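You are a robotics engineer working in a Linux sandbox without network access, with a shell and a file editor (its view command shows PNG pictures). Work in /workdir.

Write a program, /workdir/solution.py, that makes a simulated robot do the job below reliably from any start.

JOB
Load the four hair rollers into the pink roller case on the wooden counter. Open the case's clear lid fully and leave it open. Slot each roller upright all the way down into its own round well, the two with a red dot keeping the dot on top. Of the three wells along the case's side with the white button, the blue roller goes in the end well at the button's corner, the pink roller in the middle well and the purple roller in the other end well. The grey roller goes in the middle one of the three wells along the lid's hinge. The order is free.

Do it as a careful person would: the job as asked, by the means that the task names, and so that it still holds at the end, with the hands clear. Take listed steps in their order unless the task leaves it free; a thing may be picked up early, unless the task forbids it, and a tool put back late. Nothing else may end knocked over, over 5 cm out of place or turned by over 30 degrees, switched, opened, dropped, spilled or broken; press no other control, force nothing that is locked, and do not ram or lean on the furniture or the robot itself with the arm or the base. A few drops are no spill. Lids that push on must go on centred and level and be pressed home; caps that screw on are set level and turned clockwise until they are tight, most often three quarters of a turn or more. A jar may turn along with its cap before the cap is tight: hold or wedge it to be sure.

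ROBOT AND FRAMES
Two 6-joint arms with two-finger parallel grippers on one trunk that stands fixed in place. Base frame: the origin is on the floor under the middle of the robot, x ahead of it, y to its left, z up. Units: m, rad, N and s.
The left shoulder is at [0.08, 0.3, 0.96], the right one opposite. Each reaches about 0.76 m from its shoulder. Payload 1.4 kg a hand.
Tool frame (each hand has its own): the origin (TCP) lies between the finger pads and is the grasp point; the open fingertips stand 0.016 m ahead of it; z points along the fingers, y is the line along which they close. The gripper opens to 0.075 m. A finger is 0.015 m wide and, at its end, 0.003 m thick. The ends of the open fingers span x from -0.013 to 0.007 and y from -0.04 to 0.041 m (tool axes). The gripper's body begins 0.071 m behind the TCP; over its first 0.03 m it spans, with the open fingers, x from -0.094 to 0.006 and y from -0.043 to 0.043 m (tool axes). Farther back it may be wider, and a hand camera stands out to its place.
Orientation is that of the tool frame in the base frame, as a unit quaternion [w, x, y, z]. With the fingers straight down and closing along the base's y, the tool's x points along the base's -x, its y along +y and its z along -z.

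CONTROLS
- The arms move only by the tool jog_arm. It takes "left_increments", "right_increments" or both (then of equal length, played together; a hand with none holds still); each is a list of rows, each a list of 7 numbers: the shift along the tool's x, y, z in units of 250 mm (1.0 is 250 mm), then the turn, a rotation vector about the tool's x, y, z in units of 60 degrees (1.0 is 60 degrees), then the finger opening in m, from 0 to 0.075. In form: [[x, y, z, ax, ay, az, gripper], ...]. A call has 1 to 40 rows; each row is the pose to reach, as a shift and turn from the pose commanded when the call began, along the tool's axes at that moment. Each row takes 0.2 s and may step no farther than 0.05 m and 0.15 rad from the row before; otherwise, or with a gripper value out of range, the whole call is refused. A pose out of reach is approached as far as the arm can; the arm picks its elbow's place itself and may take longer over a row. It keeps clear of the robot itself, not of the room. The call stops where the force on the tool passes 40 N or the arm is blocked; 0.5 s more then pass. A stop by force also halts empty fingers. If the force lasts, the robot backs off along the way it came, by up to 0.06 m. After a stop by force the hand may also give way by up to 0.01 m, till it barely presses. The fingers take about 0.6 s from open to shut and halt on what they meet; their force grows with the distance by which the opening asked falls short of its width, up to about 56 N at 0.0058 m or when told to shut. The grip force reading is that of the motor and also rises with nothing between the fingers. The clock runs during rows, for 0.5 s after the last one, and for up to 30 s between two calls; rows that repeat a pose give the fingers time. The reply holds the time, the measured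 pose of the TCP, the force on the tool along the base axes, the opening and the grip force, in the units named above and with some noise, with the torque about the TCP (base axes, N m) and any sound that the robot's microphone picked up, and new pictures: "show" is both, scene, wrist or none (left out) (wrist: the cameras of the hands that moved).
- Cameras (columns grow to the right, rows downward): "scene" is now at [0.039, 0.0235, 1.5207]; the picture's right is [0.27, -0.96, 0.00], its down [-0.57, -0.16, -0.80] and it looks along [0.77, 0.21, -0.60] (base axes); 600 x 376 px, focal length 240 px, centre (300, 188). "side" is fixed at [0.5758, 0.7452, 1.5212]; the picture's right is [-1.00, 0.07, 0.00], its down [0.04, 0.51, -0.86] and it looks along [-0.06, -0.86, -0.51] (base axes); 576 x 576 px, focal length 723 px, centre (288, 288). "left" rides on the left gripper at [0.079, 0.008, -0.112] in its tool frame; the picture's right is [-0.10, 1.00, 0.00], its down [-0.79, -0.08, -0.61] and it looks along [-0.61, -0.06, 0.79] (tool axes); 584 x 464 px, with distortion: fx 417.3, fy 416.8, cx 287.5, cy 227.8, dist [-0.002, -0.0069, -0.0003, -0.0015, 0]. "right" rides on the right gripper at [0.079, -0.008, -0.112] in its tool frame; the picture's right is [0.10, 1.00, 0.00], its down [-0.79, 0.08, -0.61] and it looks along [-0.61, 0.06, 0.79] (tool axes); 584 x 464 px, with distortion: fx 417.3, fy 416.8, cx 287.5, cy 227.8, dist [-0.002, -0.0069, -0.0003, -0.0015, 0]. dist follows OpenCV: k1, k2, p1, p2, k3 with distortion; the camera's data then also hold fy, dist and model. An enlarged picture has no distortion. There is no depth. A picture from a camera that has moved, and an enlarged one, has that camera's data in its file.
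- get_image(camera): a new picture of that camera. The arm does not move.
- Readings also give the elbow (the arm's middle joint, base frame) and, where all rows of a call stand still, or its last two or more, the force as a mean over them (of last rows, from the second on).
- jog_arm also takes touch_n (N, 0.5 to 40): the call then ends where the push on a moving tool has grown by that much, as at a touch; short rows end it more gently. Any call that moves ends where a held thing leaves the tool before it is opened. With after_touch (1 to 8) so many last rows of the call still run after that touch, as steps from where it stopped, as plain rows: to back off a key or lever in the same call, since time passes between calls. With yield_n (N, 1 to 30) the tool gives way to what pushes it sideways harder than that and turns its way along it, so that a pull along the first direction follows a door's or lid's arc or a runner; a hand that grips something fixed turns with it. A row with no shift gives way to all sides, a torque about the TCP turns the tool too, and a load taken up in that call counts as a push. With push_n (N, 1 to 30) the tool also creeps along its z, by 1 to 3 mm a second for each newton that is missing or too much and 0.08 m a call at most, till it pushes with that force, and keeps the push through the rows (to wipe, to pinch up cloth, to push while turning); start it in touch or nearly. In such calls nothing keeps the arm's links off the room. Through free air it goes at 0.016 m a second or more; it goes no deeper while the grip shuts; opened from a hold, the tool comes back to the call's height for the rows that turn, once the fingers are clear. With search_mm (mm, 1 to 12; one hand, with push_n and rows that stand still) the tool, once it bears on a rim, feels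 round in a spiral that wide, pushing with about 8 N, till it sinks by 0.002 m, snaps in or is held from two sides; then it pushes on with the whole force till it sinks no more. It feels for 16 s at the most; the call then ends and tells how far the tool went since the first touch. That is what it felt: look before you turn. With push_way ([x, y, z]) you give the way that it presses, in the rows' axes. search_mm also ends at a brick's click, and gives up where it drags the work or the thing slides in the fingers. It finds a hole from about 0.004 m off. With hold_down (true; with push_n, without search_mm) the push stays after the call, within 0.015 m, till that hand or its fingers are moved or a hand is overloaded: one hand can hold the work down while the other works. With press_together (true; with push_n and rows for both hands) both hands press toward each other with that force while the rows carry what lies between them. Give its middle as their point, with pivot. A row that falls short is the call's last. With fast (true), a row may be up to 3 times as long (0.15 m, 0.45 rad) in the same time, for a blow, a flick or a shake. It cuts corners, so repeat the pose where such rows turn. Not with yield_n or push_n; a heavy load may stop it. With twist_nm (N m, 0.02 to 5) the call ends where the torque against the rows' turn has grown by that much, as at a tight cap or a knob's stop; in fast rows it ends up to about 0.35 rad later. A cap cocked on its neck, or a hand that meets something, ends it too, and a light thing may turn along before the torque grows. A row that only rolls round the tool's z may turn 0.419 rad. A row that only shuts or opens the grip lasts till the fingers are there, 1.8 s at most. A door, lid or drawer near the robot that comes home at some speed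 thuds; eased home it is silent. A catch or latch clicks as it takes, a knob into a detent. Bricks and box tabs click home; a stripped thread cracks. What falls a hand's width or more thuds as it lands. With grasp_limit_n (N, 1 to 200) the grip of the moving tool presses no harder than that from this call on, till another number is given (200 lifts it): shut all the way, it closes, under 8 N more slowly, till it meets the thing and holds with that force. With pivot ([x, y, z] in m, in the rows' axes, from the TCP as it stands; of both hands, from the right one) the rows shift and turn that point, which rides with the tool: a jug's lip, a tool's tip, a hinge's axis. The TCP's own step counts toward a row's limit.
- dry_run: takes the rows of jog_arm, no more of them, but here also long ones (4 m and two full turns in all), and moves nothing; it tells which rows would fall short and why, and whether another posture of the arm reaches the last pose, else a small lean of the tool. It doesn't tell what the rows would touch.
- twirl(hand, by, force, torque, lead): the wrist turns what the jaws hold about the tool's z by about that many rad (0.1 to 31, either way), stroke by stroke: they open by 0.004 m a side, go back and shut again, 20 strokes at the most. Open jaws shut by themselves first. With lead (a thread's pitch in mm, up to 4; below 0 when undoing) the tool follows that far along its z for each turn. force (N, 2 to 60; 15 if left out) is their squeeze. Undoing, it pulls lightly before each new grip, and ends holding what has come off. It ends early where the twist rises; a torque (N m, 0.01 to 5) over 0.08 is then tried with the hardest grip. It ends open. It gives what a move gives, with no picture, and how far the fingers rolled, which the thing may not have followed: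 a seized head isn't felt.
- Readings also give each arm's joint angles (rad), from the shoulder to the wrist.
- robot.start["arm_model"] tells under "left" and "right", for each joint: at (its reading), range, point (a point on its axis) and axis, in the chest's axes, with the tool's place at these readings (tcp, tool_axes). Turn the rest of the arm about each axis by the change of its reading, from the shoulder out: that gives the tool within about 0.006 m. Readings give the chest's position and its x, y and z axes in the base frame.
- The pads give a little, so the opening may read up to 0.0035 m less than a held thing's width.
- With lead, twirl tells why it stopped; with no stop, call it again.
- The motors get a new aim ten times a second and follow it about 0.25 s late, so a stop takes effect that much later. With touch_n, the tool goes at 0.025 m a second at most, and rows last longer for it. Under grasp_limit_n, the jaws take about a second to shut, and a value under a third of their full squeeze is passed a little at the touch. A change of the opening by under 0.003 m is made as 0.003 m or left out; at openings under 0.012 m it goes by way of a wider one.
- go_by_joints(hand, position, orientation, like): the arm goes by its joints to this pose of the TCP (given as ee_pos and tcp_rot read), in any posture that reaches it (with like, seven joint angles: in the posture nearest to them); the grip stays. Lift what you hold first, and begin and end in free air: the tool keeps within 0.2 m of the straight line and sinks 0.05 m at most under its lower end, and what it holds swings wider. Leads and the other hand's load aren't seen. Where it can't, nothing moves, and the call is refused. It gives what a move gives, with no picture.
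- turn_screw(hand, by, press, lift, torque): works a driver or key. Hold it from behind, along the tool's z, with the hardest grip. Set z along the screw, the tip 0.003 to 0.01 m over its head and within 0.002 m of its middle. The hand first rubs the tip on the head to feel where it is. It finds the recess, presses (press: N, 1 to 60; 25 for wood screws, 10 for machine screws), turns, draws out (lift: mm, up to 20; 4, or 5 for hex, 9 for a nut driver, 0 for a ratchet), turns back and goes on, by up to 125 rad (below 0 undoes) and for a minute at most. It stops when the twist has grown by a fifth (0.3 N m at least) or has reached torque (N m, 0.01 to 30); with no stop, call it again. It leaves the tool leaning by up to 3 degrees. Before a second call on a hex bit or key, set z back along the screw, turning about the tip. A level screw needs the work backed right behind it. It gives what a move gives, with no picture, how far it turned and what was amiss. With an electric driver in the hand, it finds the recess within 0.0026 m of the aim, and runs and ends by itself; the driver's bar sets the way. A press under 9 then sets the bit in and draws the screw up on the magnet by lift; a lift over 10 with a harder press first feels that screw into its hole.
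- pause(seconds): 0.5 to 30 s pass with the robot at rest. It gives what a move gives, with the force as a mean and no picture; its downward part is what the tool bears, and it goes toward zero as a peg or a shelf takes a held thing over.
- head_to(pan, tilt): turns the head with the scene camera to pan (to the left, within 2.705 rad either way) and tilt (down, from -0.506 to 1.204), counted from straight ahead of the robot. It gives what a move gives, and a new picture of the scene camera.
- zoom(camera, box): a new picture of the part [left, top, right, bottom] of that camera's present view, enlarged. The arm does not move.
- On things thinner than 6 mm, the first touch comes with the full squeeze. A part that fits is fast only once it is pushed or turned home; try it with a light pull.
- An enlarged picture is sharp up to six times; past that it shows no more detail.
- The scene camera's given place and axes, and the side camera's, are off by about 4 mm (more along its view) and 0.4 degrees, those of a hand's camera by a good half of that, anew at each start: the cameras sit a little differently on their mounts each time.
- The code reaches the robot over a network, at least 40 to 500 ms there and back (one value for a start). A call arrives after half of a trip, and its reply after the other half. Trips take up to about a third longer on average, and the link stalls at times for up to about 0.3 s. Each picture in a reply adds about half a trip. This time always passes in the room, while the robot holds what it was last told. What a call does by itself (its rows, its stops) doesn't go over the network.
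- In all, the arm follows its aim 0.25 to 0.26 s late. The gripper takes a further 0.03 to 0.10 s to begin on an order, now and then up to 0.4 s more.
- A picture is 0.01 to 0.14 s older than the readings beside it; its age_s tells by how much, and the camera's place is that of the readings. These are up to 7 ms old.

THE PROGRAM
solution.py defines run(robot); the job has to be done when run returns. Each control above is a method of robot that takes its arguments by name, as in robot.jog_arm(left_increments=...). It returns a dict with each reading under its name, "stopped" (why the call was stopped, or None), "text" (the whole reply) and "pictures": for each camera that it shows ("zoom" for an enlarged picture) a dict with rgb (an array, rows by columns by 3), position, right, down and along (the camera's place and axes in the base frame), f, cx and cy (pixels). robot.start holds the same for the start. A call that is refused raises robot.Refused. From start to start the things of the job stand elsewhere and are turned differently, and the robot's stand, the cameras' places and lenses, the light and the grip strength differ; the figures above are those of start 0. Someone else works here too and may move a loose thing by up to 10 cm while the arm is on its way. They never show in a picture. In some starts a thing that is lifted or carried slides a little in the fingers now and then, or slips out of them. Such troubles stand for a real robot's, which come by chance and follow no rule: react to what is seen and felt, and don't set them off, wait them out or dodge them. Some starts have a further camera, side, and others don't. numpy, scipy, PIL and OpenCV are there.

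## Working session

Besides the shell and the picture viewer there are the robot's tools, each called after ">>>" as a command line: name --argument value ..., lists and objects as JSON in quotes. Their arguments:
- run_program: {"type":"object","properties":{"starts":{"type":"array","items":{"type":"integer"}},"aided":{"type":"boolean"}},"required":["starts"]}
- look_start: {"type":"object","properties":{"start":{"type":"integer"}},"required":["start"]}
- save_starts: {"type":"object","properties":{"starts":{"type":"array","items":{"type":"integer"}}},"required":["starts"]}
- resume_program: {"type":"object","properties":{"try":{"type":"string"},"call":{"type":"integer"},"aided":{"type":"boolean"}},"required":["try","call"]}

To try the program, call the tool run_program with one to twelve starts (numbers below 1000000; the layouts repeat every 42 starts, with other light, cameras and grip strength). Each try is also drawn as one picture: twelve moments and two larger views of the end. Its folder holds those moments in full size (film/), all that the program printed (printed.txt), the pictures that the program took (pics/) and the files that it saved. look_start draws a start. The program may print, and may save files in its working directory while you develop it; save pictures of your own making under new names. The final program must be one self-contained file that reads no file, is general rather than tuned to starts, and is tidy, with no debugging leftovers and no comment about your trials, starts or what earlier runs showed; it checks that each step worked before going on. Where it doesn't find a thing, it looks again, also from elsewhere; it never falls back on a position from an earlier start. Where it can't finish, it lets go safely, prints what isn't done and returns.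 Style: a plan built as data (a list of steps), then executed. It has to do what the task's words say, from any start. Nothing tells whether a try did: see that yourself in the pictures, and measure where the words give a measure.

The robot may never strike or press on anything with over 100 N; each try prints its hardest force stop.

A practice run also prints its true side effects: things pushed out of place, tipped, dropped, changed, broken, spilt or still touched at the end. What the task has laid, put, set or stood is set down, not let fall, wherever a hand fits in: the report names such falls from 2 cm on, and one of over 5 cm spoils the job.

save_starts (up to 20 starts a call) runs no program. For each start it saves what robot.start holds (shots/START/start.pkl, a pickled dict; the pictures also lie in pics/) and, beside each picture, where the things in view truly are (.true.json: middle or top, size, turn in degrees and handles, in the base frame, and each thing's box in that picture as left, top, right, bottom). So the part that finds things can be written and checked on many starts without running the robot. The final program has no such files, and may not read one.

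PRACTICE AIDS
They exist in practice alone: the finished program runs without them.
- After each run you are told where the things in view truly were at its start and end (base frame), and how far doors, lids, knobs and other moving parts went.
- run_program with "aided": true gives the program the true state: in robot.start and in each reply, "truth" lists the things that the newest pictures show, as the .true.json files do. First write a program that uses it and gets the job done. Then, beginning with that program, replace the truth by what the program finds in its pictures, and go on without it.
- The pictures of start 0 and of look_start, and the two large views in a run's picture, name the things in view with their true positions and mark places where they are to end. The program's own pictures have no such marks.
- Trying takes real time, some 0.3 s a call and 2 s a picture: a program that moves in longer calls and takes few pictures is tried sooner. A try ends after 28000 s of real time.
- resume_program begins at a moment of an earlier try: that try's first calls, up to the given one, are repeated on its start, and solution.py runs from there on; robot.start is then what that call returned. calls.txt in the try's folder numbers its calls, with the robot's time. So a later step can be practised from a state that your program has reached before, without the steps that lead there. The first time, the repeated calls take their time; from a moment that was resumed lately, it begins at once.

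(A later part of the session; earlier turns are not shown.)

```bash
cd /workdir && cat src/c_pic.py; cat dev/rec.py
```

```text
# ---------------------------------------------------------------- the things of the job

# The case's frame lies on the counter under the middle of the wells; x runs from the button's side to the hinge.
WELLS = np.array([[x, y] for x in (-0.026, 0.026) for y in (-0.06, 0.0, 0.06)])
WELL_RADIUS, RIM_RADIUS, FLOOR, RIM = 0.0205, 0.0215, 0.035, 0.057
DEPTH = RIM - FLOOR
BUTTON = np.array([-0.072, -0.05, 0.018])
HINGE = np.array([0.062, 0.0, 0.11])
LID_STOP = 105.0
# Boxes as (middle, half size). The lid's frame lies on the hinge.
CASE_BOXES = [((0, 0, 0.0175), (0.067, 0.105, 0.0175)), ((0, 0, 0.046), (0.048, 0.082, 0.011)),
              ((0.063, 0, 0.055), (0.004, 0.1, 0.055)), (BUTTON, (0.006, 0.008, 0.008))]
TAB = ((-0.135, 0, -0.037), (0.005, 0.02, 0.002))
LID_BOXES = [((-0.0645, 0, 0), (0.0645, 0.11, 0.002)), ((-0.128, 0, -0.036), (0.001, 0.11, 0.036)), TAB,
             ((-0.0645, 0.109, -0.036), (0.0645, 0.001, 0.036)), ((-0.0645, -0.109, -0.036), (0.0645, 0.001, 0.036))]
LENGTH, RIB_DEPTH = 0.06, 0.001
COUNTER_HEIGHT = 0.85
PINK = 10.0


@dataclass(frozen=True)
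class Roller:
    """A roller's frame lies in its middle, with z towards the end that belongs on top."""
    name: str
    radius: float
    ribs: int
    hue: float | None
    dotted: bool
    well: tuple


ROLLERS = [Roller("grey", 0.018, 7, None, True, (0.026, 0.0)),
           Roller("pink", 0.015, 6, PINK, False, (-0.026, 0.0)),
           Roller("blue", 0.017, 6, 152.0, False, (-0.026, -0.06)),
           Roller("purple", 0.018, 7, 54.0, True, (-0.026, 0.06))]


def lid_frame(case, angle):
    return case @ Pose(HINGE, turn([0, np.radians(angle), 0]))


def along_axis(centre, axis):
    """A frame whose z is the given axis, turned from upright by the shortest way."""
    side = np.cross(UP, axis) + [1e-9, 0, 0]
    return Pose(np.asarray(centre, float), turn(unit(side) * np.arccos(np.clip(axis[2], -1, 1))))


def standing(foot):
    return along_axis(foot + LENGTH / 2 * UP, UP)


def stands(pose):
    return pose.R[2, 2] > 0.98


def flipped(pose):
    return along_axis(pose.p, -pose.R[:, 2])


# ---------------------------------------------------------------- pictures

class Picture:
    """A camera picture with the best known pose of its camera, and the tint that white things have in it."""

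    def __init__(self, data, white=None):
        self.data, self.rgb = data, np.asarray(data["rgb"])
        axes = np.array([data["right"], data["down"], data["along"]]).T
        self.pose = Pose(np.array(data["position"], float), Rotation.from_matrix(axes).as_matrix())
        self.height, self.width = self.rgb.shape[:2]
        self.scale = np.array([data["f"], data.get("fy", data["f"])])
        self.centre = np.array([data["cx"], data["cy"]])
        self.smooth = cv2.GaussianBlur(self.rgb.astype(np.float32), (0, 0), 0.7)
        self.log = np.log(self.smooth + 10)
        self.tint = self.log[..., ::2] - self.log[..., 1:2]
        if white is None:
            pale = (np.linalg.norm(self.tint - [0.03, -0.07], axis=-1) < 0.2) & (self.smooth.max(-1) < 250)
            white = np.median(self.tint[pale & (self.log[..., 1] >= np.median(self.log[pale, 1]))], 0)
        self.white, self.likenesses = white, {}

    def project(self, points):
        local = self.pose.into(points)
        depth = np.maximum(local[..., 2], 0.01)
        x, y = local[..., 0] / depth, local[..., 1] / depth
        if self.data.get("dist") is not None:
            k1, k2, p1, p2, k3 = self.data["dist"]
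            r2 = np.minimum(x * x + y * y, 1.5)
            gain = 1 + r2 * (k1 + r2 * (k2 + r2 * k3))
            x, y = (x * gain + 2 * p1 * x * y + p2 * (r2 + 2 * x * x),
                    y * gain + p1 * (r2 + 2 * y * y) + 2 * p2 * x * y)
        return self.centre + self.scale * np.stack([x, y], -1)

    def on_level(self, pixels, height):
        flat = (np.asarray(pixels, float) - self.centre) / self.scale
        rays = np.concatenate([flat, np.ones_like(flat[..., :1])], -1) @ self.pose.R.T
        return self.pose.p + rays * ((height - self.pose.p[2]) / np.minimum(rays[..., 2:], -1e-3))

    def shows(self, pixels, border=2):
        return ((pixels > border) & (pixels < [self.width - 1 - border, self.height - 1 - border])).all(-1)

    def pixels_per_metre(self, point):
        return self.scale[0] / max(self.pose.into(point)[2], 0.05)

    def likeness(self, hue):
        """How much every pixel looks like a hue in degrees, or like grey if there is none."""
        if hue not in self.likenesses:
            red, blue = np.moveaxis(self.tint - self.white, -1, 0)
            colourful = np.clip((np.hypot(red - 0.02, blue + 0.04) - 0.16) / 0.09, 0, 1)
            apart = (np.degrees(np.arctan2(blue, red)) - (hue or 0) + 180) % 360 - 180
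            self.likenesses[hue] = 1 - colourful if hue is None else np.clip((32 - np.abs(apart)) / 12, 0, 1) * colourful
        return self.likenesses[hue]

    def contrast(self, points, others):
        change = sample(self.log, self.project(points)) - sample(self.log, self.project(others))
        return 1 - np.exp(-(change ** 2).sum(-1) / 0.08)

    def borders(self, hue, inner, outer):
        """How much the picture looks as if a thing of this hue ended between each inner and outer point."""
        pixels = self.project(inner)
        inside, outside = sample(self.likeness(hue), pixels), sample(self.likeness(hue), self.project(outer))
        return inside * (1 - 0.3 * outside) * self.contrast(inner, outer) * self.shows(pixels)


def sample(image, pixels):
    """Interpolated values of an image; beyond its border they are those of the border."""
    flat = np.asarray(pixels, np.float32).reshape(-1, 2)
    padded = np.resize(flat, (len(flat) // 1000 + 1, 1000, 2))
    values = cv2.remap(image, padded, None, cv2.INTER_LINEAR, borderMode=cv2.BORDER_REPLICATE)
    return values.reshape(-1, *image.shape[2:])[:len(flat)].reshape(np.shape(pixels)[:-1] + image.shape[2:])


def swung(pose, twist, pivot):
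    R = turn(twist[3:])
    return Pose(pivot + twist[:3] + R @ (pose.p - pivot), R @ pose.R)


def snap(picture, expected, spread, pivot, start, curve, strength, reaches):
    """Pull a thing's curves on to the marks that they make in a picture.

    The thing lies near the expected pose; spread is the matrix that makes a typical twist about the pivot of six
    numbers of size one. curve(pose) gives points and tangents in the thing's frame, and strength(pixels, normals)
    tells how clear a mark is, from 1 upward for a good one. Returns the pose and which points found their marks.
    """
    def posed(x):
        return swung(expected, spread @ x, pivot)

    x, found = np.array(start, float), np.zeros(0, bool)
    for reach in reaches:
        pose = posed(x)
        points, tangents = curve(pose)
        pixels = picture.project(pose.out(points))
        ways = picture.project(pose.out(points + 1e-4 * tangents)) - pixels
        normals = unit(ways[:, ::-1] * [1, -1] + 1e-12)
        offsets = np.arange(-reach, reach + 0.01, 0.25)
        marks = strength(pixels[:, None] + offsets[:, None] * normals[:, None], normals[:, None])
        best = (np.minimum(marks, 3 + 0.1 * marks) * (1 - 0.3 * (offsets / reach) ** 2)).argmax(1)
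        for _ in range(4):
            near = np.clip(best[:, None] + [0, -1, 1], 0, len(offsets) - 1)
            best = near[np.arange(len(best)), np.take_along_axis(marks, near, 1).argmax(1)]
        clear = marks[np.arange(len(best)), best]
        used = (best > 0) & (best < len(offsets) - 1) & (clear > 0.25) & picture.shows(pixels)
        weights = used * np.sqrt(np.clip(clear, 0, 1))
        targets = pixels + offsets[best, None] * normals

        def apart(x):
            return ((picture.project(posed(x).out(points)) - targets) * normals).sum(1)

        def misfit(x):
            errors = apart(x) / max(0.5, reach / 6)
            return np.r_[weights * np.sign(errors) * np.sqrt(np.log1p(errors ** 2)), 0.7 * x]

        x = least_squares(misfit, x, max_nfev=8).x
        found = used & (np.abs(apart(x)) < 1.0)
    return posed(x), found


# ---------------------------------------------------------------- finding the case

def rim_curves(_pose=None):
    angles = np.tile(np.arange(48) * np.pi / 24, len(WELLS))
    outward = np.c_[np.cos(angles), np.sin(angles), 0 * angles]
    return np.c_[WELLS.repeat(48, 0), 0 * angles + RIM] + RIM_RADIUS * outward, np.cross(UP, outward)


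def fit_case(picture, expected, spread, pivot, trials, shift):
    """The case's pose from the bright rims of its wells, and which points of the rims show.

    Each trial (six numbers, as for snap) is slid over the picture by up to so many pixels; the best is refined.
    """
    points = rim_curves()[0]
    width = 0.0018 * picture.pixels_per_metre(expected.out(RIM * UP))
    green = np.log(picture.rgb[..., 1].astype(np.float32) + 20)
    fine = cv2.GaussianBlur(green, (0, 0), max(0.6, 0.3 * width))
    ridges = fine - cv2.GaussianBlur(green, (0, 0), max(1.8, 1.2 * width))
    coarse = cv2.GaussianBlur(np.clip(ridges, 0, 0.08), (0, 0), 1.5)
    coarse = cv2.copyMakeBorder(coarse - cv2.GaussianBlur(coarse, (0, 0), 8), *[shift] * 4, cv2.BORDER_CONSTANT)
    best = (-np.inf,)
    for trial in trials:
        pixels = picture.project(swung(expected, spread @ trial, pivot).out(points))
        shown = picture.shows(pixels)
        template = np.zeros(green.shape, np.float32)
        np.add.at(template, tuple(np.round(pixels[shown]).astype(int).T[::-1]), 1)
        _, score, _, corner = cv2.minMaxLoc(cv2.matchTemplate(coarse, template, cv2.TM_CCORR))
        if score > best[0]:
            best = (score, trial, shown, pixels[shown] + corner - shift)
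    _, trial, shown, targets = best

    def misfit(x):
        return np.r_[(picture.project(swung(expected, spread @ x, pivot).out(points[shown])) - targets).ravel() / 5, x]

    def strength(pixels, normals):
        flanks = [sample(fine, pixels + side * max(2.0, 1.3 * width) * normals) for side in (-1, 1)]
        return sample(ridges, pixels) / 0.1 * (sample(fine, pixels) > np.maximum(*flanks))

    return snap(picture, expected, spread, pivot, least_squares(misfit, trial).x, rim_curves, strength, (6, 4, 3, 2, 2))


# ---------------------------------------------------------------- finding the rollers

def outline(roller, centres, axes, eye, grown=0.0, count=14):
    """Points on the outlines of rollers seen from the eye, and the tangents there."""
    centres, axes = np.atleast_2d(centres)[:, None], np.atleast_2d(axes)[:, None]
    ahead = ((eye - centres) * axes).sum(-1, keepdims=True)
    across = eye - centres - ahead * axes + 1e-9
    towards, sideways = unit(across), np.cross(axes, unit(across))
    limb = np.arccos(np.clip(roller.radius / np.linalg.norm(across, axis=-1, keepdims=True), 0, 1))
    steps = ((np.arange(count) + 0.5) / count * 2 - 1)[:, None]
    points, tangents = [], []
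    for side in (-1, 1):
        radius = roller.radius - RIB_DEPTH * np.abs(roller.ribs * (steps + 1) % 2 - 1) + grown
        points.append(centres + steps * LENGTH / 2 * axes + radius * (np.cos(limb) * towards + side * np.sin(limb) * sideways))
        tangents.append(axes + 0 * steps)
        facing = side * ahead > LENGTH / 2
        angles = np.where(facing, np.pi + (np.pi - limb) * steps, limb * steps)
        radius = roller.radius - RIB_DEPTH + grown
        points.append(centres + side * (LENGTH / 2 + grown) * axes
                      + radius * (np.cos(angles) * towards + np.sin(angles) * sideways))
        tangents.append(np.cos(angles) * sideways - np.sin(angles) * towards)
    return np.concatenate(points, 1), np.concatenate(tangents, 1)


def outline_scores(picture, roller, centres, axes, above=-np.inf, band=0.002):
    """For each of many poses, how well the picture shows the roller there, from 0 to 1."""
    scores = [np.zeros(0)]
    for first in range(0, len(centres), 4000):
        part = slice(first, first + 4000)
        inner, outer = (outline(roller, centres[part], axes[part], picture.pose.p, grown, 8)[0]
                        for grown in (-band, band))
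        counted = inner[..., 2] > above
        scores.append((picture.borders(roller.hue, inner, outer) * counted).sum(1) / np.maximum(counted.sum(1), 1))
    return np.concatenate(scores)


def fit_roller(picture, roller, expected, spread, trials=(), above=-np.inf):
    """A roller's pose from its outline above some height, and the share of that outline that shows.

    The fit starts from the expected pose and from the best few of the trials; spread and trials are as for snap.
    """
    density = picture.pixels_per_metre(expected.p)
    starts = [np.zeros(6)]
    if len(trials):
        twists = trials @ spread.T
        centres, axes = expected.p + twists[:, :3], Rotation.from_rotvec(twists[:, 3:]).apply(expected.R[:, 2])
        scores = outline_scores(picture, roller, centres, axes, above)
        leading = np.argsort(-scores)[:300]
        scores[leading] += outline_scores(picture, roller, centres[leading], axes[leading], above, 0.001)
        for _ in range(3):
            starts.append(trials[scores.argmax()])
            scores[np.linalg.norm((twists - twists[scores.argmax()]) * [1, 1, 1, 0.03, 0.03, 0.03], axis=1) < 0.004] = -1

    def curve(pose):
        points, tangents = outline(roller, np.zeros(3), UP, pose.into(picture.pose.p), count=28)
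        heights = pose.out(points[0])[:, 2]
        kept = heights > min(above, np.median(heights))
        return points[0, kept], tangents[0, kept]

    def strength(pixels, normals):
        before, after = (sample(picture.smooth, pixels + side * 0.8 * normals) for side in (-1, 1))
        step = np.linalg.norm(after - before, axis=-1) / (2.4 * np.sqrt(before.mean((1, 2))[:, None] + 10))
        away = (pixels - pixels.mean((0, 1))).mean(1, keepdims=True)
        outward = normals * np.sign((away * normals).sum(-1, keepdims=True))
        return step * sample(picture.likeness(roller.hue), pixels - max(2, density / 1000) * outward)

    reaches = [max(1.5, round(reach * density)) for reach in (0.003, 0.002, 0.0012, 0.0008)]
    fits = [snap(picture, expected, spread, expected.p, start, curve, strength, reaches) for start in starts]
    shares = np.array([found.mean() for _, found in fits])
    best = (shares + 0.05 * (np.arange(len(fits)) == 0)).argmax()
    return fits[best][0], shares[best]


def end_marks(picture, roller, pose):
    """How clearly the end that faces the camera shows as an end, and how red its middle is."""
    eye = pose.into(picture.pose.p)
    end = np.sign(eye[2]) * LENGTH / 2 * UP
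    around = np.array([heading(np.degrees(np.arctan2(eye[1], eye[0])) + angle) for angle in range(-60, 300, 30)])
    middle, ring = end + 0.002 * around, end + (roller.radius - 0.0028) * around
    wall = 0.9 * end + roller.radius * around[:5]
    marks = picture.contrast(pose.out(middle), pose.out(ring)).mean() + picture.contrast(pose.out(ring[:5]), pose.out(wall)).mean()
    log = sample(picture.log, picture.project(pose.out(middle)))
    return marks / 2, np.median(log[:, 0] - np.maximum(log[:, 1], log[:, 2]))


def find_resting(picture, roller, centres, axes, spread, above=-np.inf):
    """The score and the pose of the likeliest pair of a centre and an axis, refined and with its dotted end told."""
    best, pixels = (0.0, None), picture.project(centres)
    if not picture.shows(pixels).any():
        return best
    blur = 0.005 * picture.pixels_per_metre(centres[picture.shows(pixels)].mean(0))
    coloured = sample(cv2.GaussianBlur(picture.likeness(roller.hue), (0, 0), blur), pixels) > 0.55
    centres = centres[coloured & picture.shows(pixels)]
    centres, axes = centres.repeat(len(axes), 0), np.tile(axes, (len(centres), 1))
    scores = outline_scores(picture, roller, centres, axes, above)
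    for _ in range(3):
        if len(scores) and scores.max() > 0.25:
            first = scores.argmax()
            pose, share = fit_roller(picture, roller, along_axis(centres[first], axes[first]), np.diag(spread), (), above)
            marks, red = end_marks(picture, roller, pose)
            if roller.dotted and (red > 0.45) != (pose.into(picture.pose.p)[2] > 0):
                pose = flipped(pose)
            score = 0.4 * share + 0.4 * outline_scores(picture, roller, [pose.p], [pose.R[:, 2]], above)[0] + 0.2 * marks
            best = max(best, (score, pose), key=itemgetter(0))
            scores[np.linalg.norm(centres - centres[first], axis=1) < 0.008] = 0
    return best


def find_standing(picture, roller, spots):
    return find_resting(picture, roller, spots + LENGTH / 2 * UP, [UP], [0.004, 0.004, 0.0005, 0.005, 0.005, 0])


def find_lying(picture, roller, spots):
    axes = [heading(angle) for angle in range(0, 180, 12)]
    return find_resting(picture, roller, spots[::2] + roller.radius * UP, axes, [0.004, 0.004, 0.0005, 0.005, 0.005, 0.15])


def find_askew(picture, roller, case):
    """A roller that leans in a well or lies on the rims."""
    axes = [tool_axes(azimuth, pitch)[:, 2] * -1 for pitch in range(0, 91, 15)
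            for azimuth in np.linspace(0, 360, 1 + pitch // 4, endpoint=False)]
    centres = case.out(grid(span(0.06, 0.003), span(0.096, 0.003), [RIM + 0.014]))
    return find_resting(picture, roller, centres, axes, [0.004] * 3 + [0.15] * 3, case.p[2] + RIM + 0.004)


def lid_angle(picture, case):
    """The lid's angle from where its pink tab shows."""
    angles, scores = np.arange(-1, LID_STOP + 3, 0.5), []
    middle, half = np.array(TAB)
    middles = middle + grid([0], span(0.006, 0.001), [0])[:, None]
    for angle in angles:
        lid = lid_frame(case, angle)
        up = unit(np.cross(lid.into(picture.pose.p) - middle, [0, 1, 0]))
        height = np.abs(up) @ half
        marks = []
        for grown in (-0.0018, 0.0018):
            sides = grid([-height - grown, height + grown], np.linspace(-0.015, 0.015, 6))
            ends = grid(span(height / 2, height / 2), [-half[1] - grown, half[1] + grown])
            marks.append(lid.out(middles + np.r_[sides, ends] @ [up, [0, 1, 0]]))
        votes = picture.borders(PINK, *marks)
        scores.append(np.prod([part.mean(1) + 0.02 for part in np.split(votes, 3, axis=1)], 0).max())
    scores = np.convolve(scores, [0.25, 0.5, 0.25], "same")
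    NOTE("lid scores", scores.max() ** (1 / 3), scores[np.abs(angles - angles[scores.argmax()]) > 8].max() ** (1 / 3))
    return float(np.clip(angles[scores.argmax()], 0, LID_STOP))

import pickle, sys, time, traceback
class Rec:
    """development only: records every call"""
    def __init__(s, robot): s._r=robot; s.start=robot.start; s.Refused=robot.Refused; s.log=[]; s.last=robot.start
    def __getattr__(s, name):
        f=getattr(s._r,name)
        def g(**k):
            o=f(**k); s.last=o
            s.log.append((name,k,{a:(b if a!='pictures' else {c:{x:y for x,y in p.items() if x!='rgb'} for c,p in b.items()}) for a,b in o.items()}))
            return o
        return g
_out=open('out.txt','w'); _notes=[]
def _f(a):
    if isinstance(a,np.ndarray): return '['+' '.join(('%.1f' if np.abs(a).max()>1.3 else '%.3f')%v for v in a.ravel())+']'
    if isinstance(a,(float,np.floating)): return '%.3f'%a if abs(a)<1 else '%.1f'%a
    if isinstance(a,Step):
        l=[d for d in a.details if isinstance(d,Load)]
        return a.action+':'+a.hand.side[0]+(':%s%d'%(l[0].roller.name,np.degrees(np.arctan2(-l[0].pose.R[0,2],-l[0].pose.R[2,2])).round())+('' if l[0].up is None else 'lay') if l else '')
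    if isinstance(a,(tuple,list)): return '('+' '.join(map(_f,a))+')'
    return str(a)
def NOTE(*a):
    extra=''
    if a[0]=='TRIALS':
        if 'trials' in globals(): trials(*a[1:])
        return
    if a[0]=='foot':
        w=sys._getframe(1).f_locals['self']; rad=heading(w.hand.azimuth_to(w.well())); B=np.array([rad,np.cross(UP,rad),UP])
        a=('foot',w.offset()*1000)+a[1:]
        if REC.last.get('truth') and REC.log[-1][0]=='get_image':
            T=REC.last['truth']
            rs=[r for r in T if r['name'] in('heated roller','hair curler')]; ws=[r for r in T if 'well' in r['name']]
            if rs:
                r=min(rs,key=lambda r:np.linalg.norm(r['centre']-w.hand.pose.p)); _notes.append(('truth',len(REC.log),r,ws))
                if ws: _W[:]=[x for x in _W if x['name'] not in [y['name'] for y in ws]]+ws
                if _W:
                    t=min(_W,key=lambda x:np.linalg.norm(x['top']-w.case.out([*w.load.roller.well,FLOOR])))
                    mine=w.case.into((w.hand.pose@w.load.pose).p)-[*w.load.roller.well,FLOOR]
                    extra=' err '+_f(B@(mine-(np.array(r['centre'])-t['top']))*1000)+' tilt %s'%r['tilt']
    print(f'[{len(REC.log)}]',*map(_f,a),extra,file=_out,flush=True)
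_W=[]
_look=Hand.look
def _look2(self):
    p=_look(self); _notes.append(('look',len(REC.log),self.side,p.pose.p,p.pose.R,self.pose.p,self.pose.R)); return p
Hand.look=_look2
_run=run
def run(robot):
    global REC
    REC=Rec(robot)
    try: _run(REC)
    except Exception:
        traceback.print_exc(file=_out); _out.flush(); raise
    finally: pickle.dump((robot.start,REC.log,_notes),open('log.pkl','wb'))
```

```bash
cd /workdir && for r in runs/02[234]_*; do echo -n "$r: "; grep -h "survey" $r/out.txt | sed -E 's/.*lid ([0-9.]+) .*/\1/' | tr '\n' ' '; echo; done; echo; awk 'length>120 {c[FILENAME]++} END {for (f in c) print f, c[f]}' src/*.py; cat runs/024_start12/out.txt | head -150
```

```text
runs/022_start20: 1.0 1.0 1.0 73.5 105.0 105.0 105.0 105.0 105.0 
runs/022_start6: 0.500 0.500 0.500 73.0 105.0 105.0 105.0 105.0 105.0 
runs/022_start9: 0.500 0.500 0.500 72.5 104.5 105.0 104.5 104.5 104.5 105.0 
runs/023_start0: 0.500 0.500 0.500 73.0 105.0 105.0 105.0 105.0 105.0 
runs/023_start1: 0.500 0.500 0.500 0.500 73.5 105.0 105.0 105.0 
runs/023_start10: 0.500 0.500 0.500 74.0 105.0 105.0 105.0 105.0 105.0 
runs/023_start11: 0.500 0.500 0.500 73.0 105.0 105.0 105.0 105.0 105.0 
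runs/023_start2: 0.000 0.000 0.000 73.0 105.0 105.0 105.0 105.0 105.0 
runs/023_start8: 0.500 0.500 0.500 73.5 105.0 105.0 105.0 105.0 105.0 105.0 
runs/024_start1: 0.500 0.500 0.500 0.500 73.5 105.0 105.0 105.0 105.0 105.0 
runs/024_start12: 0.500 0.500 0.500 73.5 105.0 105.0 105.0 105.0 105.0 
runs/024_start13: 0.500 0.500 0.500 3.5 4.0 4.0 4.5 72.0 105.0 105.0 105.0 104.5 104.5 
runs/024_start14: 0.500 0.500 0.500 73.0 105.0 105.0 105.0 105.0 105.0 
runs/024_start15: 0.500 0.500 0.500 58.5 105.0 105.0 104.5 104.5 104.5 
runs/024_start16: 0.000 0.000 0.000 72.0 105.0 105.0 105.0 105.0 105.0 105.0 
runs/024_start17: 0.000 0.000 0.000 65.0 105.0 105.0 105.0 105.0 105.0 
runs/024_start18: 1.0 1.0 1.0 74.0 105.0 105.0 105.0 105.0 105.0 

src/d_plan.py 14
src/b_arm.py 3
src/c_pic.py 7
src/e_job.py 19
[6] lid scores 0.764 0.511 
[6] survey [0.708 -0.014 0.847] 0.002 0.983 lid 0.500 edge 0.478 
[7] close grey 0.868 [0.535 0.032 0.877] upright 0.816 fallen 0.502 
[7] found grey 0.816 ([0.534 0.031 0.878] [-0.010 -0.005 1.000]) 
[8] close pink 0.787 [0.524 -0.198 0.877] upright 0.893 fallen 0.523 
[8] found pink 0.893 ([0.524 -0.198 0.878] [0.001 0.003 1.000]) 
[9] close blue 0.884 [0.571 -0.275 0.877] upright 0.963 fallen 0.764 
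[9] found blue 0.963 ([0.571 -0.275 0.875] [-0.012 0.009 1.000]) 
[10] close purple 0.973 [0.600 0.157 0.877] upright 0.938 fallen 0.730 
[10] found purple 0.938 ([0.598 0.156 0.878] [-0.010 -0.001 1.000]) 
[10] PLAN (calibrate:l calibrate:r) 
[10] STEP (calibrate:l) 
[12] fix 0.872 [-3.0 -4.5 0.0] 
[14] fix 0.892 [0.292 1.023 0.440] 
[16] fix 0.597 [1.6 0.7 -0.3] 
[18] fix 0.802 [2.0 1.3 2.0] 
[18] errors [9.0 -0.6 9.3 -12.2 26.2 63.9 -4.3 -1.3 -0.8 8.2 -3.9 -0.5 -0.4 -0.5 1.2 2.0 -0.3] 
[22] lid scores 0.764 0.501 
[22] survey [0.708 -0.014 0.847] 0.002 0.983 lid 0.500 edge 0.478 
[22] STEP (calibrate:r) 
[24] fix 0.858 [8.6 -4.4 -2.4] 
[26] fix 0.854 [-1.2 -0.4 4.1] 
[28] fix 0.694 [1.9 0.3 0.6] 
[30] fix 0.872 [1.2 -0.3 1.5] 
[30] errors [-5.3 3.5 8.8 -17.4 -37.2 -31.0 -4.1 -7.6 -0.4 -10.0 -7.3 1.5 0.9 -2.0 -1.4 -0.3 -0.6] 
[34] lid scores 0.764 0.495 
[34] survey [0.708 -0.014 0.847] 0.002 0.979 lid 0.500 edge 0.478 
[34] PLAN (hook_lid:r push_lid:r seat:r:grey67 seat:l:purple49 seat:r:pink55 seat:r:blue49) 
[34] STEP (hook_lid:r) 
[36] unmoved 0.587 0.576 [0.6 60.5 -0.0] 
[36] stays grey 0.865 [0.183 0.007 -0.170] 
[36] stays pink 0.370 [302.6 276.7 -0.1] 
[36] stays blue 0.000 None 
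[36] stays purple 0.971 [0.107 0.021 -0.153] 
[38] see_case 0.726 [-0.196 0.559 0.959] [-0.084 0.085 -0.462] 
[41] swing 6.5 2.5 [0.0 1.1 7.3 10.4 -10.1 3.7] 
[42] swing 8.5 5.5 [1.0 2.5 13.2 19.5 -23.8 5.0] 
[43] swing 11.5 9.0 [2.5 3.8 18.3 28.7 -40.7 2.3] 
[44] swing 15.0 11.0 [4.1 4.5 25.6 36.6 -58.6 -1.3] 
[45] swing 17.0 14.0 [5.8 5.2 30.7 48.1 -73.5 -1.2] 
[46] swing 20.0 17.5 [7.5 5.4 35.1 58.4 -89.4 -2.1] 
[47] swing 29.5 33.5 [5.5 3.6 28.3 49.5 -78.3 -2.3] 
[48] swing 45.5 50.0 [3.2 1.9 21.5 34.7 -57.1 -4.2] 
[49] swing 62.0 64.5 [2.8 -0.8 16.3 23.6 -46.1 -6.7] 
[50] swing 76 77.5 [3.0 -3.5 12.1 14.9 -37.2 -14.7] 
[54] lid scores 0.757 0.589 
[54] survey [0.708 -0.014 0.847] 0.001 0.983 lid 73.5 edge 0.478 
[54] STEP (push_lid:r) 
[56] unmoved 0.747 0.747 [0.410 0.426 -0.045] 
[56] stays grey 0.862 [0.126 0.032 -0.100] 
[56] stays pink 0.446 [296.7 275.9 -0.1] 
[56] stays blue 0.626 [-3.5 1.7 0.3] 
[56] stays purple 0.971 [0.190 0.073 -0.105] 
[58] swing 75.5 74.5 [1.0 -0.0 1.9 1.0 -8.6 -3.7] 
[59] swing 86.5 86.0 [0.7 -0.2 3.7 3.1 -14.3 -3.9] 
[60] swing 98.0 98.0 [0.3 -0.8 5.1 6.2 -15.9 -2.8] 
[61] swing 106.5 106.0 [0.9 -1.4 6.5 5.8 -18.8 -4.6] 
[65] lid scores 0.798 0.612 
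[65] survey [0.708 -0.014 0.847] 0.001 0.976 lid 105.0 edge 0.478 
[65] STEP (seat:r:grey67) 
[67] unmoved 0.760 0.760 [0.381 0.403 -0.004] 
[67] stays grey 0.510 [-39.1 -169.6 -0.1] 
[67] stays pink 0.452 [296.2 275.9 -0.1] 
[67] stays blue 0.526 [-3.7 1.9 0.3] 
[67] stays purple 0.972 [0.167 0.059 -0.157] 
[69] see_loose grey 0.732 [-1.6 0.9 -0.3] [-0.127 0.494 -0.011] 
[72] see_loose grey 0.616 [-3.1 -3.2 -0.5] [-2.0 1.6 -0.1] 
[73] gap 34.7 
[75] see_held 0.812 0.917 [13.2 0.9 10.3] 66.5 
[75] azimuth 2.0 15.0 
[77] see_case 0.628 [0.891 0.345 0.084] [0.043 -0.101 0.260] 
[77] see_held 0.705 0.679 [14.1 0.8 9.8] 69.2 
[77] foot [-147.0 13.7 43.7]  err [-1.191 0.183 0.721] tilt 6
[79] see_case 0.729 [1.4 1.6 1.2] [0.177 -0.251 -0.047] 
[79] see_held 0.857 1.0 [13.2 0.9 10.7] 66.7 
[79] foot [-72.2 -0.9 40.2] base -2.0 shoulder 124.3 wrist -484.1  err [-0.354 -0.279 0.470] tilt 6
[81] see_held 0.607 0.460 [13.6 0.8 10.3] 68.3 
[81] foot [5.6 -3.7 31.6] base 3.8 shoulder 2.9 wrist 27.3  err [-0.160 0.519 0.827] tilt 13
[83] see_held 0.583 0.406 [13.3 0.8 10.5] 68.1 
[83] foot [5.6 -1.4 27.3] base 1.5 shoulder -1.7 wrist 29.6  err [-0.8 1.1 1.6] tilt 13
[85] see_held 0.544 0.319 [13.6 0.8 10.4] 67.0 
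[85] foot [5.8 1.8 27.4] base -1.5 shoulder -2.0 wrist 31.4  err [-1.0 1.0 1.7] tilt 13
[87] see_held 0.500 0.222 [13.0 0.8 10.9] 69.2 
[87] foot [5.9 1.1 27.8] base -0.802 shoulder -1.9 wrist 32.5  err [-1.131 -0.597 1.110] tilt 13
[88] foot [4.5 0.6 23.4] draw [-0.0 -2.5 -1.0 0.3 -5.0 -1.5] 
[89] foot [3.2 0.4 22.1] draw [-0.0 -2.3 3.3 10.0 -5.8 -0.8] 
[90] foot [2.5 0.1 21.6] draw [0.3 -2.6 9.0 22.4 -3.4 -1.5] 
[91] foot [1.8 0.1 21.6] draw [0.4 1.1 3.1 48.3 -2.1 -0.4] 
[92] foot [0.4 0.0 20.8] draw [-0.1 -2.7 24.7 30.0 -3.0 0.6] 
[93] foot [-1.4 -0.6 17.5] draw [1.1 -1.3 18.8 49.2 -2.3 -1.1] 
[94] foot [-1.6 -0.5 17.0] draw [0.4 -2.5 21.6 62.6 -1.5 -0.6] 
[95] foot [-1.6 -0.5 16.9] sink 
[96] foot [-1.3 -0.1 13.9] sink 
[97] foot [0.4 0.0 13.3] floor 
[98] foot [0.1 0.1 12.8] sink 
[99] foot [0.1 -0.1 11.7] sink 
[100] foot [0.2 0.1 10.7] sink 
[102] see_held 0.653 0.562 [13.2 0.7 11.0] 67.0 
[102] foot [0.9 0.2 12.0] entered 7.8  err [0.2 0.1 1.8] tilt 8
[108] lid scores 0.795 0.584 
[108] survey [0.708 -0.014 0.847] 0.001 0.913 lid 105.0 edge 0.478 
[108] seated? grey 0.948 1.0 0.809 1.6 [0.168 -0.673 0.420] 
[108] STEP (seat:l:purple49) 
[110] unmoved 0.872 0.872 [0.468 0.424 -0.019] 
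[110] stays pink 0.801 [-0.024 0.121 0.075] 
[110] stays blue 0.906 [-0.154 0.066 -0.249] 
[110] stays purple 0.607 [-0.201 -0.076 0.123] 
[112] see_loose purple 1.0 [-0.161 -0.338 0.354] [0.035 -0.234 0.008] 
[115] see_loose purple 0.938 [0.090 0.474 0.447] [-0.089 0.255 0.028] 
[116] gap 34.2 
[118] see_held 0.884 1.0 [16.1 -1.0 14.3] 49.9 
[118] azimuth 0.885 -14.2 
[120] see_case 0.556 [0.489 -0.586 -0.111] [0.092 -0.045 -0.170] 
[120] see_held 0.884 1.0 [16.2 -0.9 14.2] 50.2 
[120] foot [-78.2 -13.3 46.1]  err [0.507 -0.626 0.593] tilt 11
[122] see_case 0.580 [1.0 -0.5 1.4] [-0.168 -0.164 0.026] 
[122] see_held 0.830 0.956 [16.3 -1.0 14.2] 49.8 
[122] foot [0.6 -1.9 35.3] base -1.8 shoulder 16.6 wrist -11.5  err [0.651 -0.606 0.725] tilt 11
[124] see_case 0.549 [1.192 0.130 0.882] [0.006 -0.120 0.075] 
[124] see_held 0.893 1.0 [16.2 -0.9 14.2] 50.4 
[124] foot [8.5 0.0 30.4] base 0.239 shoulder 2.0 wrist 32.4  err [0.258 -0.663 0.708] tilt 13
[125] foot [5.3 0.6 26.6] draw [1.4 -1.5 1.6 -8.5 2.3 -0.5] 
[126] foot [3.0 1.2 22.5] draw [2.4 0.5 -11.0 17.9 3.6 0.9] 
[127] foot [0.1 1.1 20.7] draw [1.9 -2.1 -0.4 18.6 4.2 -0.1] 
[128] foot [-0.1 0.8 19.7] draw [2.1 -0.4 -7.6 49.4 6.1 -1.0] 
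[129] foot [-0.6 0.1 20.1] draw [2.9 -1.7 -0.9 58.2 10.8 -3.4] 
[130] foot [-0.3 0.1 19.1] sink 
[131] foot [0.1 -0.2 15.1] sink 
[132] foot [0.1 -0.2 14.4] sink 
[133] foot [1.2 -0.4 14.1] floor 
[134] foot [1.1 -0.0 13.5] sink 
[135] foot [1.1 0.3 13.0] sink 
[136] foot [0.9 0.0 12.2] sink 
[138] see_held 0.865 1.0 [16.7 -0.9 13.6] 50.7 
[138] foot [0.5 -0.5 13.3] entered 7.6  err [-0.268 -0.143 1.020] tilt 7
[144] lid scores 0.782 0.591 
[144] survey [0.708 -0.014 0.847] 0.001 0.774 lid 105.0 edge 0.478 
[144] seated? grey 0.948 1.0 0.838 1.6 [0.185 -0.659 0.400] 
[144] seated? purple 0.948 0.972 0.890 1.6 [1.020 0.644 0.323] 
[144] STEP (seat:r:pink55) 
[146] unmoved 0.719 0.719 [0.451 0.392 -0.033] 
[146] stays pink 0.556 [-0.036 0.090 -0.084] 
[146] stays blue 0.000 None 
[148] see_loose pink 0.929 [-0.0 1.6 -1.0] [-0.242 0.969 0.028] 
[151] see_loose pink 0.964 [-0.437 -0.789 0.773] [0.030 0.664 -0.012] 
[152] gap 29.1 
[154] see_held 0.991 1.0 [17.2 0.8 12.8] 55.9 
[154] azimuth 1.2 40.7 
[156] see_case 0.559 [-0.5 1.8 -0.5] [0.043 0.110 -0.055] 
[156] see_held 0.911 1.0 [17.9 0.8 11.6] 55.3 
```

```bash
cd /workdir && cp -r src dev/src_027 && awk 'length>120 {print FILENAME":"FNR": "length": "$0}' src/*.py | grep -v "NOTE("
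```

```text
src/b_arm.py:21: 122:         self.home = Pose(np.array(model["tcp"]) + chest, Rotation.from_matrix(np.array(model["tool_axes"]).T).as_matrix())
src/b_arm.py:145: 121:         """Where a pose goes if the wrist alone nods down by an angle, and the shoulder alone makes it so much higher."""
src/b_arm.py:164: 134:         self.follow(self.trailing + self.slack + np.outer([0, 1], turns), [np.abs(turns / (0.02 - 0.012 * SHOULDER)).max()], touching)
src/c_pic.py:111: 121:             self.likenesses[hue] = 1 - colourful if hue is None else np.clip((32 - np.abs(apart)) / 12, 0, 1) * colourful
src/c_pic.py:232: 127:         points.append(centres + steps * LENGTH / 2 * axes + radius * (np.cos(limb) * towards + side * np.sin(limb) * sideways))
src/c_pic.py:270: 121:             scores[np.linalg.norm((twists - twists[scores.argmax()]) * [1, 1, 1, 0.03, 0.03, 0.03], axis=1) < 0.004] = -1
src/c_pic.py:299: 131:     marks = picture.contrast(pose.out(middle), pose.out(ring)).mean() + picture.contrast(pose.out(ring[:5]), pose.out(wall)).mean()
src/c_pic.py:317: 122:             pose, share = fit_roller(picture, roller, along_axis(centres[first], axes[first]), np.diag(spread), (), above)
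src/c_pic.py:321: 121:             score = 0.4 * share + 0.4 * outline_scores(picture, roller, [pose.p], [pose.R[:, 2]], above)[0] + 0.2 * marks
src/c_pic.py:333: 123:     return find_resting(picture, roller, spots[::2] + roller.radius * UP, axes, [0.004, 0.004, 0.0005, 0.005, 0.005, 0.15])
src/d_plan.py:33: 124:                 and all(np.linalg.norm(self.rollers[roller].p - other.rollers[roller].p) < 0.01 for roller in self.loose()))
src/d_plan.py:44: 125:         return [Solid(pose, np.array([other.radius, LENGTH / 2])) for other, pose in self.rollers.items() if other != roller]
src/d_plan.py:58: 121:         worth = room + 0.3 * np.minimum(np.abs(spots[:, 1] - self.case.p[1]), 0.16) - 0.2 * np.abs(spots[:, 1] - near[1])
src/d_plan.py:72: 126:     """A roller and its pose in the tool's frame. If it isn't to be stood up, up is the tool's direction that stays on top."""
src/d_plan.py:110: 134:     for behind, side, across, outward in itertools.product((0, 0.008, 0.018, 0.03, 0.045, 0.06, 0.075), (-1, 1), (0, 0.5, 1), (0, 1)):
src/d_plan.py:111: 121:         balls.append([0.005 - across * (0.0105 + 0.84 * behind), side * (opening / 2 + outward * (0.003 + 0.4 * behind)),
src/d_plan.py:113: 123:     balls += [[x, y, z, 0.01] for x, y, z in itertools.product((-0.004, -0.044, -0.084), span(0.05, 0.025), (-0.07, -0.1))]
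src/d_plan.py:209: 128:     entry, floors = tipped(well + DEPTH * UP + BEYOND * outward, TIP), [tipped(well, share * TIP) for share in (0.2, 0.45, 0.7)]
src/d_plan.py:268: 121:     """Chooses hands, grasps and the order, and sets rollers aside that are in the way or can't be seated as they are."""
src/d_plan.py:297: 127:         """The cost of putting a load on a spot, with the fingers' azimuth. If it is laid down, its top should face the arm."""
src/d_plan.py:298: 135:         key = ("place", hand.side, load.roller, np.r_[load.pose.p, load.pose.R[:, 2]].round(3).tobytes(), str(load.up), spot.tobytes())
src/d_plan.py:332: 131:                 options.append((here + self.place(world, hand, load, spot)[0], Step("set_aside", hand, (pose, load, spot), world)))
src/d_plan.py:337: 132:             styles = [(hand, (-12 * hand.outward, pitch, roll)) for hand in self.hands for pitch, roll in grid((58, 52), (90, -90))]
src/d_plan.py:343: 128:         return cheapest((way(world, hand, style).cost(solids), Step(action, hand, (style,), outcome)) for hand, style in styles)
src/e_job.py:39: 128:                 case, rims = fit_case(picture, guess, spread, guess.p, grid([0], [0], span(3, 1), [0], [0], span(4.8, 0.8)), 90)
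src/e_job.py:57: 124:         """How far ahead the counter's front edge lies: the wood begins with its darker front, then comes the bright top."""
src/e_job.py:59: 132:         log = sample(picture.log, picture.project(grid(ahead, case.p[1] + span(0.2, 0.01), [case.p[2]]))).reshape(len(ahead), -1, 3)
src/e_job.py:84: 126:         return pose if inside and share > 0.45 and score > 0.3 and marks > 0.3 and (red > 0.45 or not roller.dotted) else None
src/e_job.py:89: 127:         finds = sorted((find(picture, roller, spots) for find in (find_standing, find_lying)), key=itemgetter(0), reverse=True)
src/e_job.py:112: 121:             score, pose = find_standing(overview, roller, spots[np.linalg.norm((spots - last.p)[:, :2], axis=1) < 0.008])
src/e_job.py:129: 129:         world = World(case, before.edge if before else self.find_edge(overview, case), lid_angle(picture, case), {}, frozenset())
src/e_job.py:136: 121:             pose = pose or self.loose_pose(world, roller, before and before.rollers.get(roller), overview, picture, rims)
src/e_job.py:150: 129:         near, far = (fit_case(picture, world.case, np.diag([0.03, 0.03, 0.0002, 0, 0, 0.05]), world.case.p, [np.zeros(6)], shift)
src/e_job.py:179: 126:         self.hand.move(*[self.world.aloft(self.hand.true_pose(joints), self.load) for joints in stops], pose, opening=opening)
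src/e_job.py:190: 129:         case, rims = fit_case(picture, self.case, np.diag([shift] * 3 + [turn_size] * 3), self.hand.pose.p, [np.zeros(6)], reach)
src/e_job.py:220: 122:             self.hand.move(*[pose_at(a).nudged(lead) for a in np.linspace(angle, goal, 4)[1:]], step=0.006, touching=True)
src/e_job.py:319: 138:                 hand.move(self.load.put(spot + 0.006 * UP, azimuth), self.load.put(spot - 0.006 * UP, azimuth), step=0.004, touching=True)
src/e_job.py:357: 129:             base, shoulder, wrist = least_squares(lambda x: 1000 * (self.offset(x @ joints) - [BEYOND, 0, DEPTH]), np.zeros(3)).x
src/e_job.py:456: 122:         plan = [Step("calibrate", hand, (), world) for hand in hands if len(hand.fixes) < 3] or Planner(hands).plan(world)
src/e_job.py:478: 132:     undone = [f"the {roller.name} roller is not in its well" for roller in ROLLERS if not worlds or roller not in worlds[-1].seated]
src/e_job.py:481: 122:     print("Not done: " + "; ".join(undone) if undone else "Done: the lid is open and all four rollers are in their wells")
```

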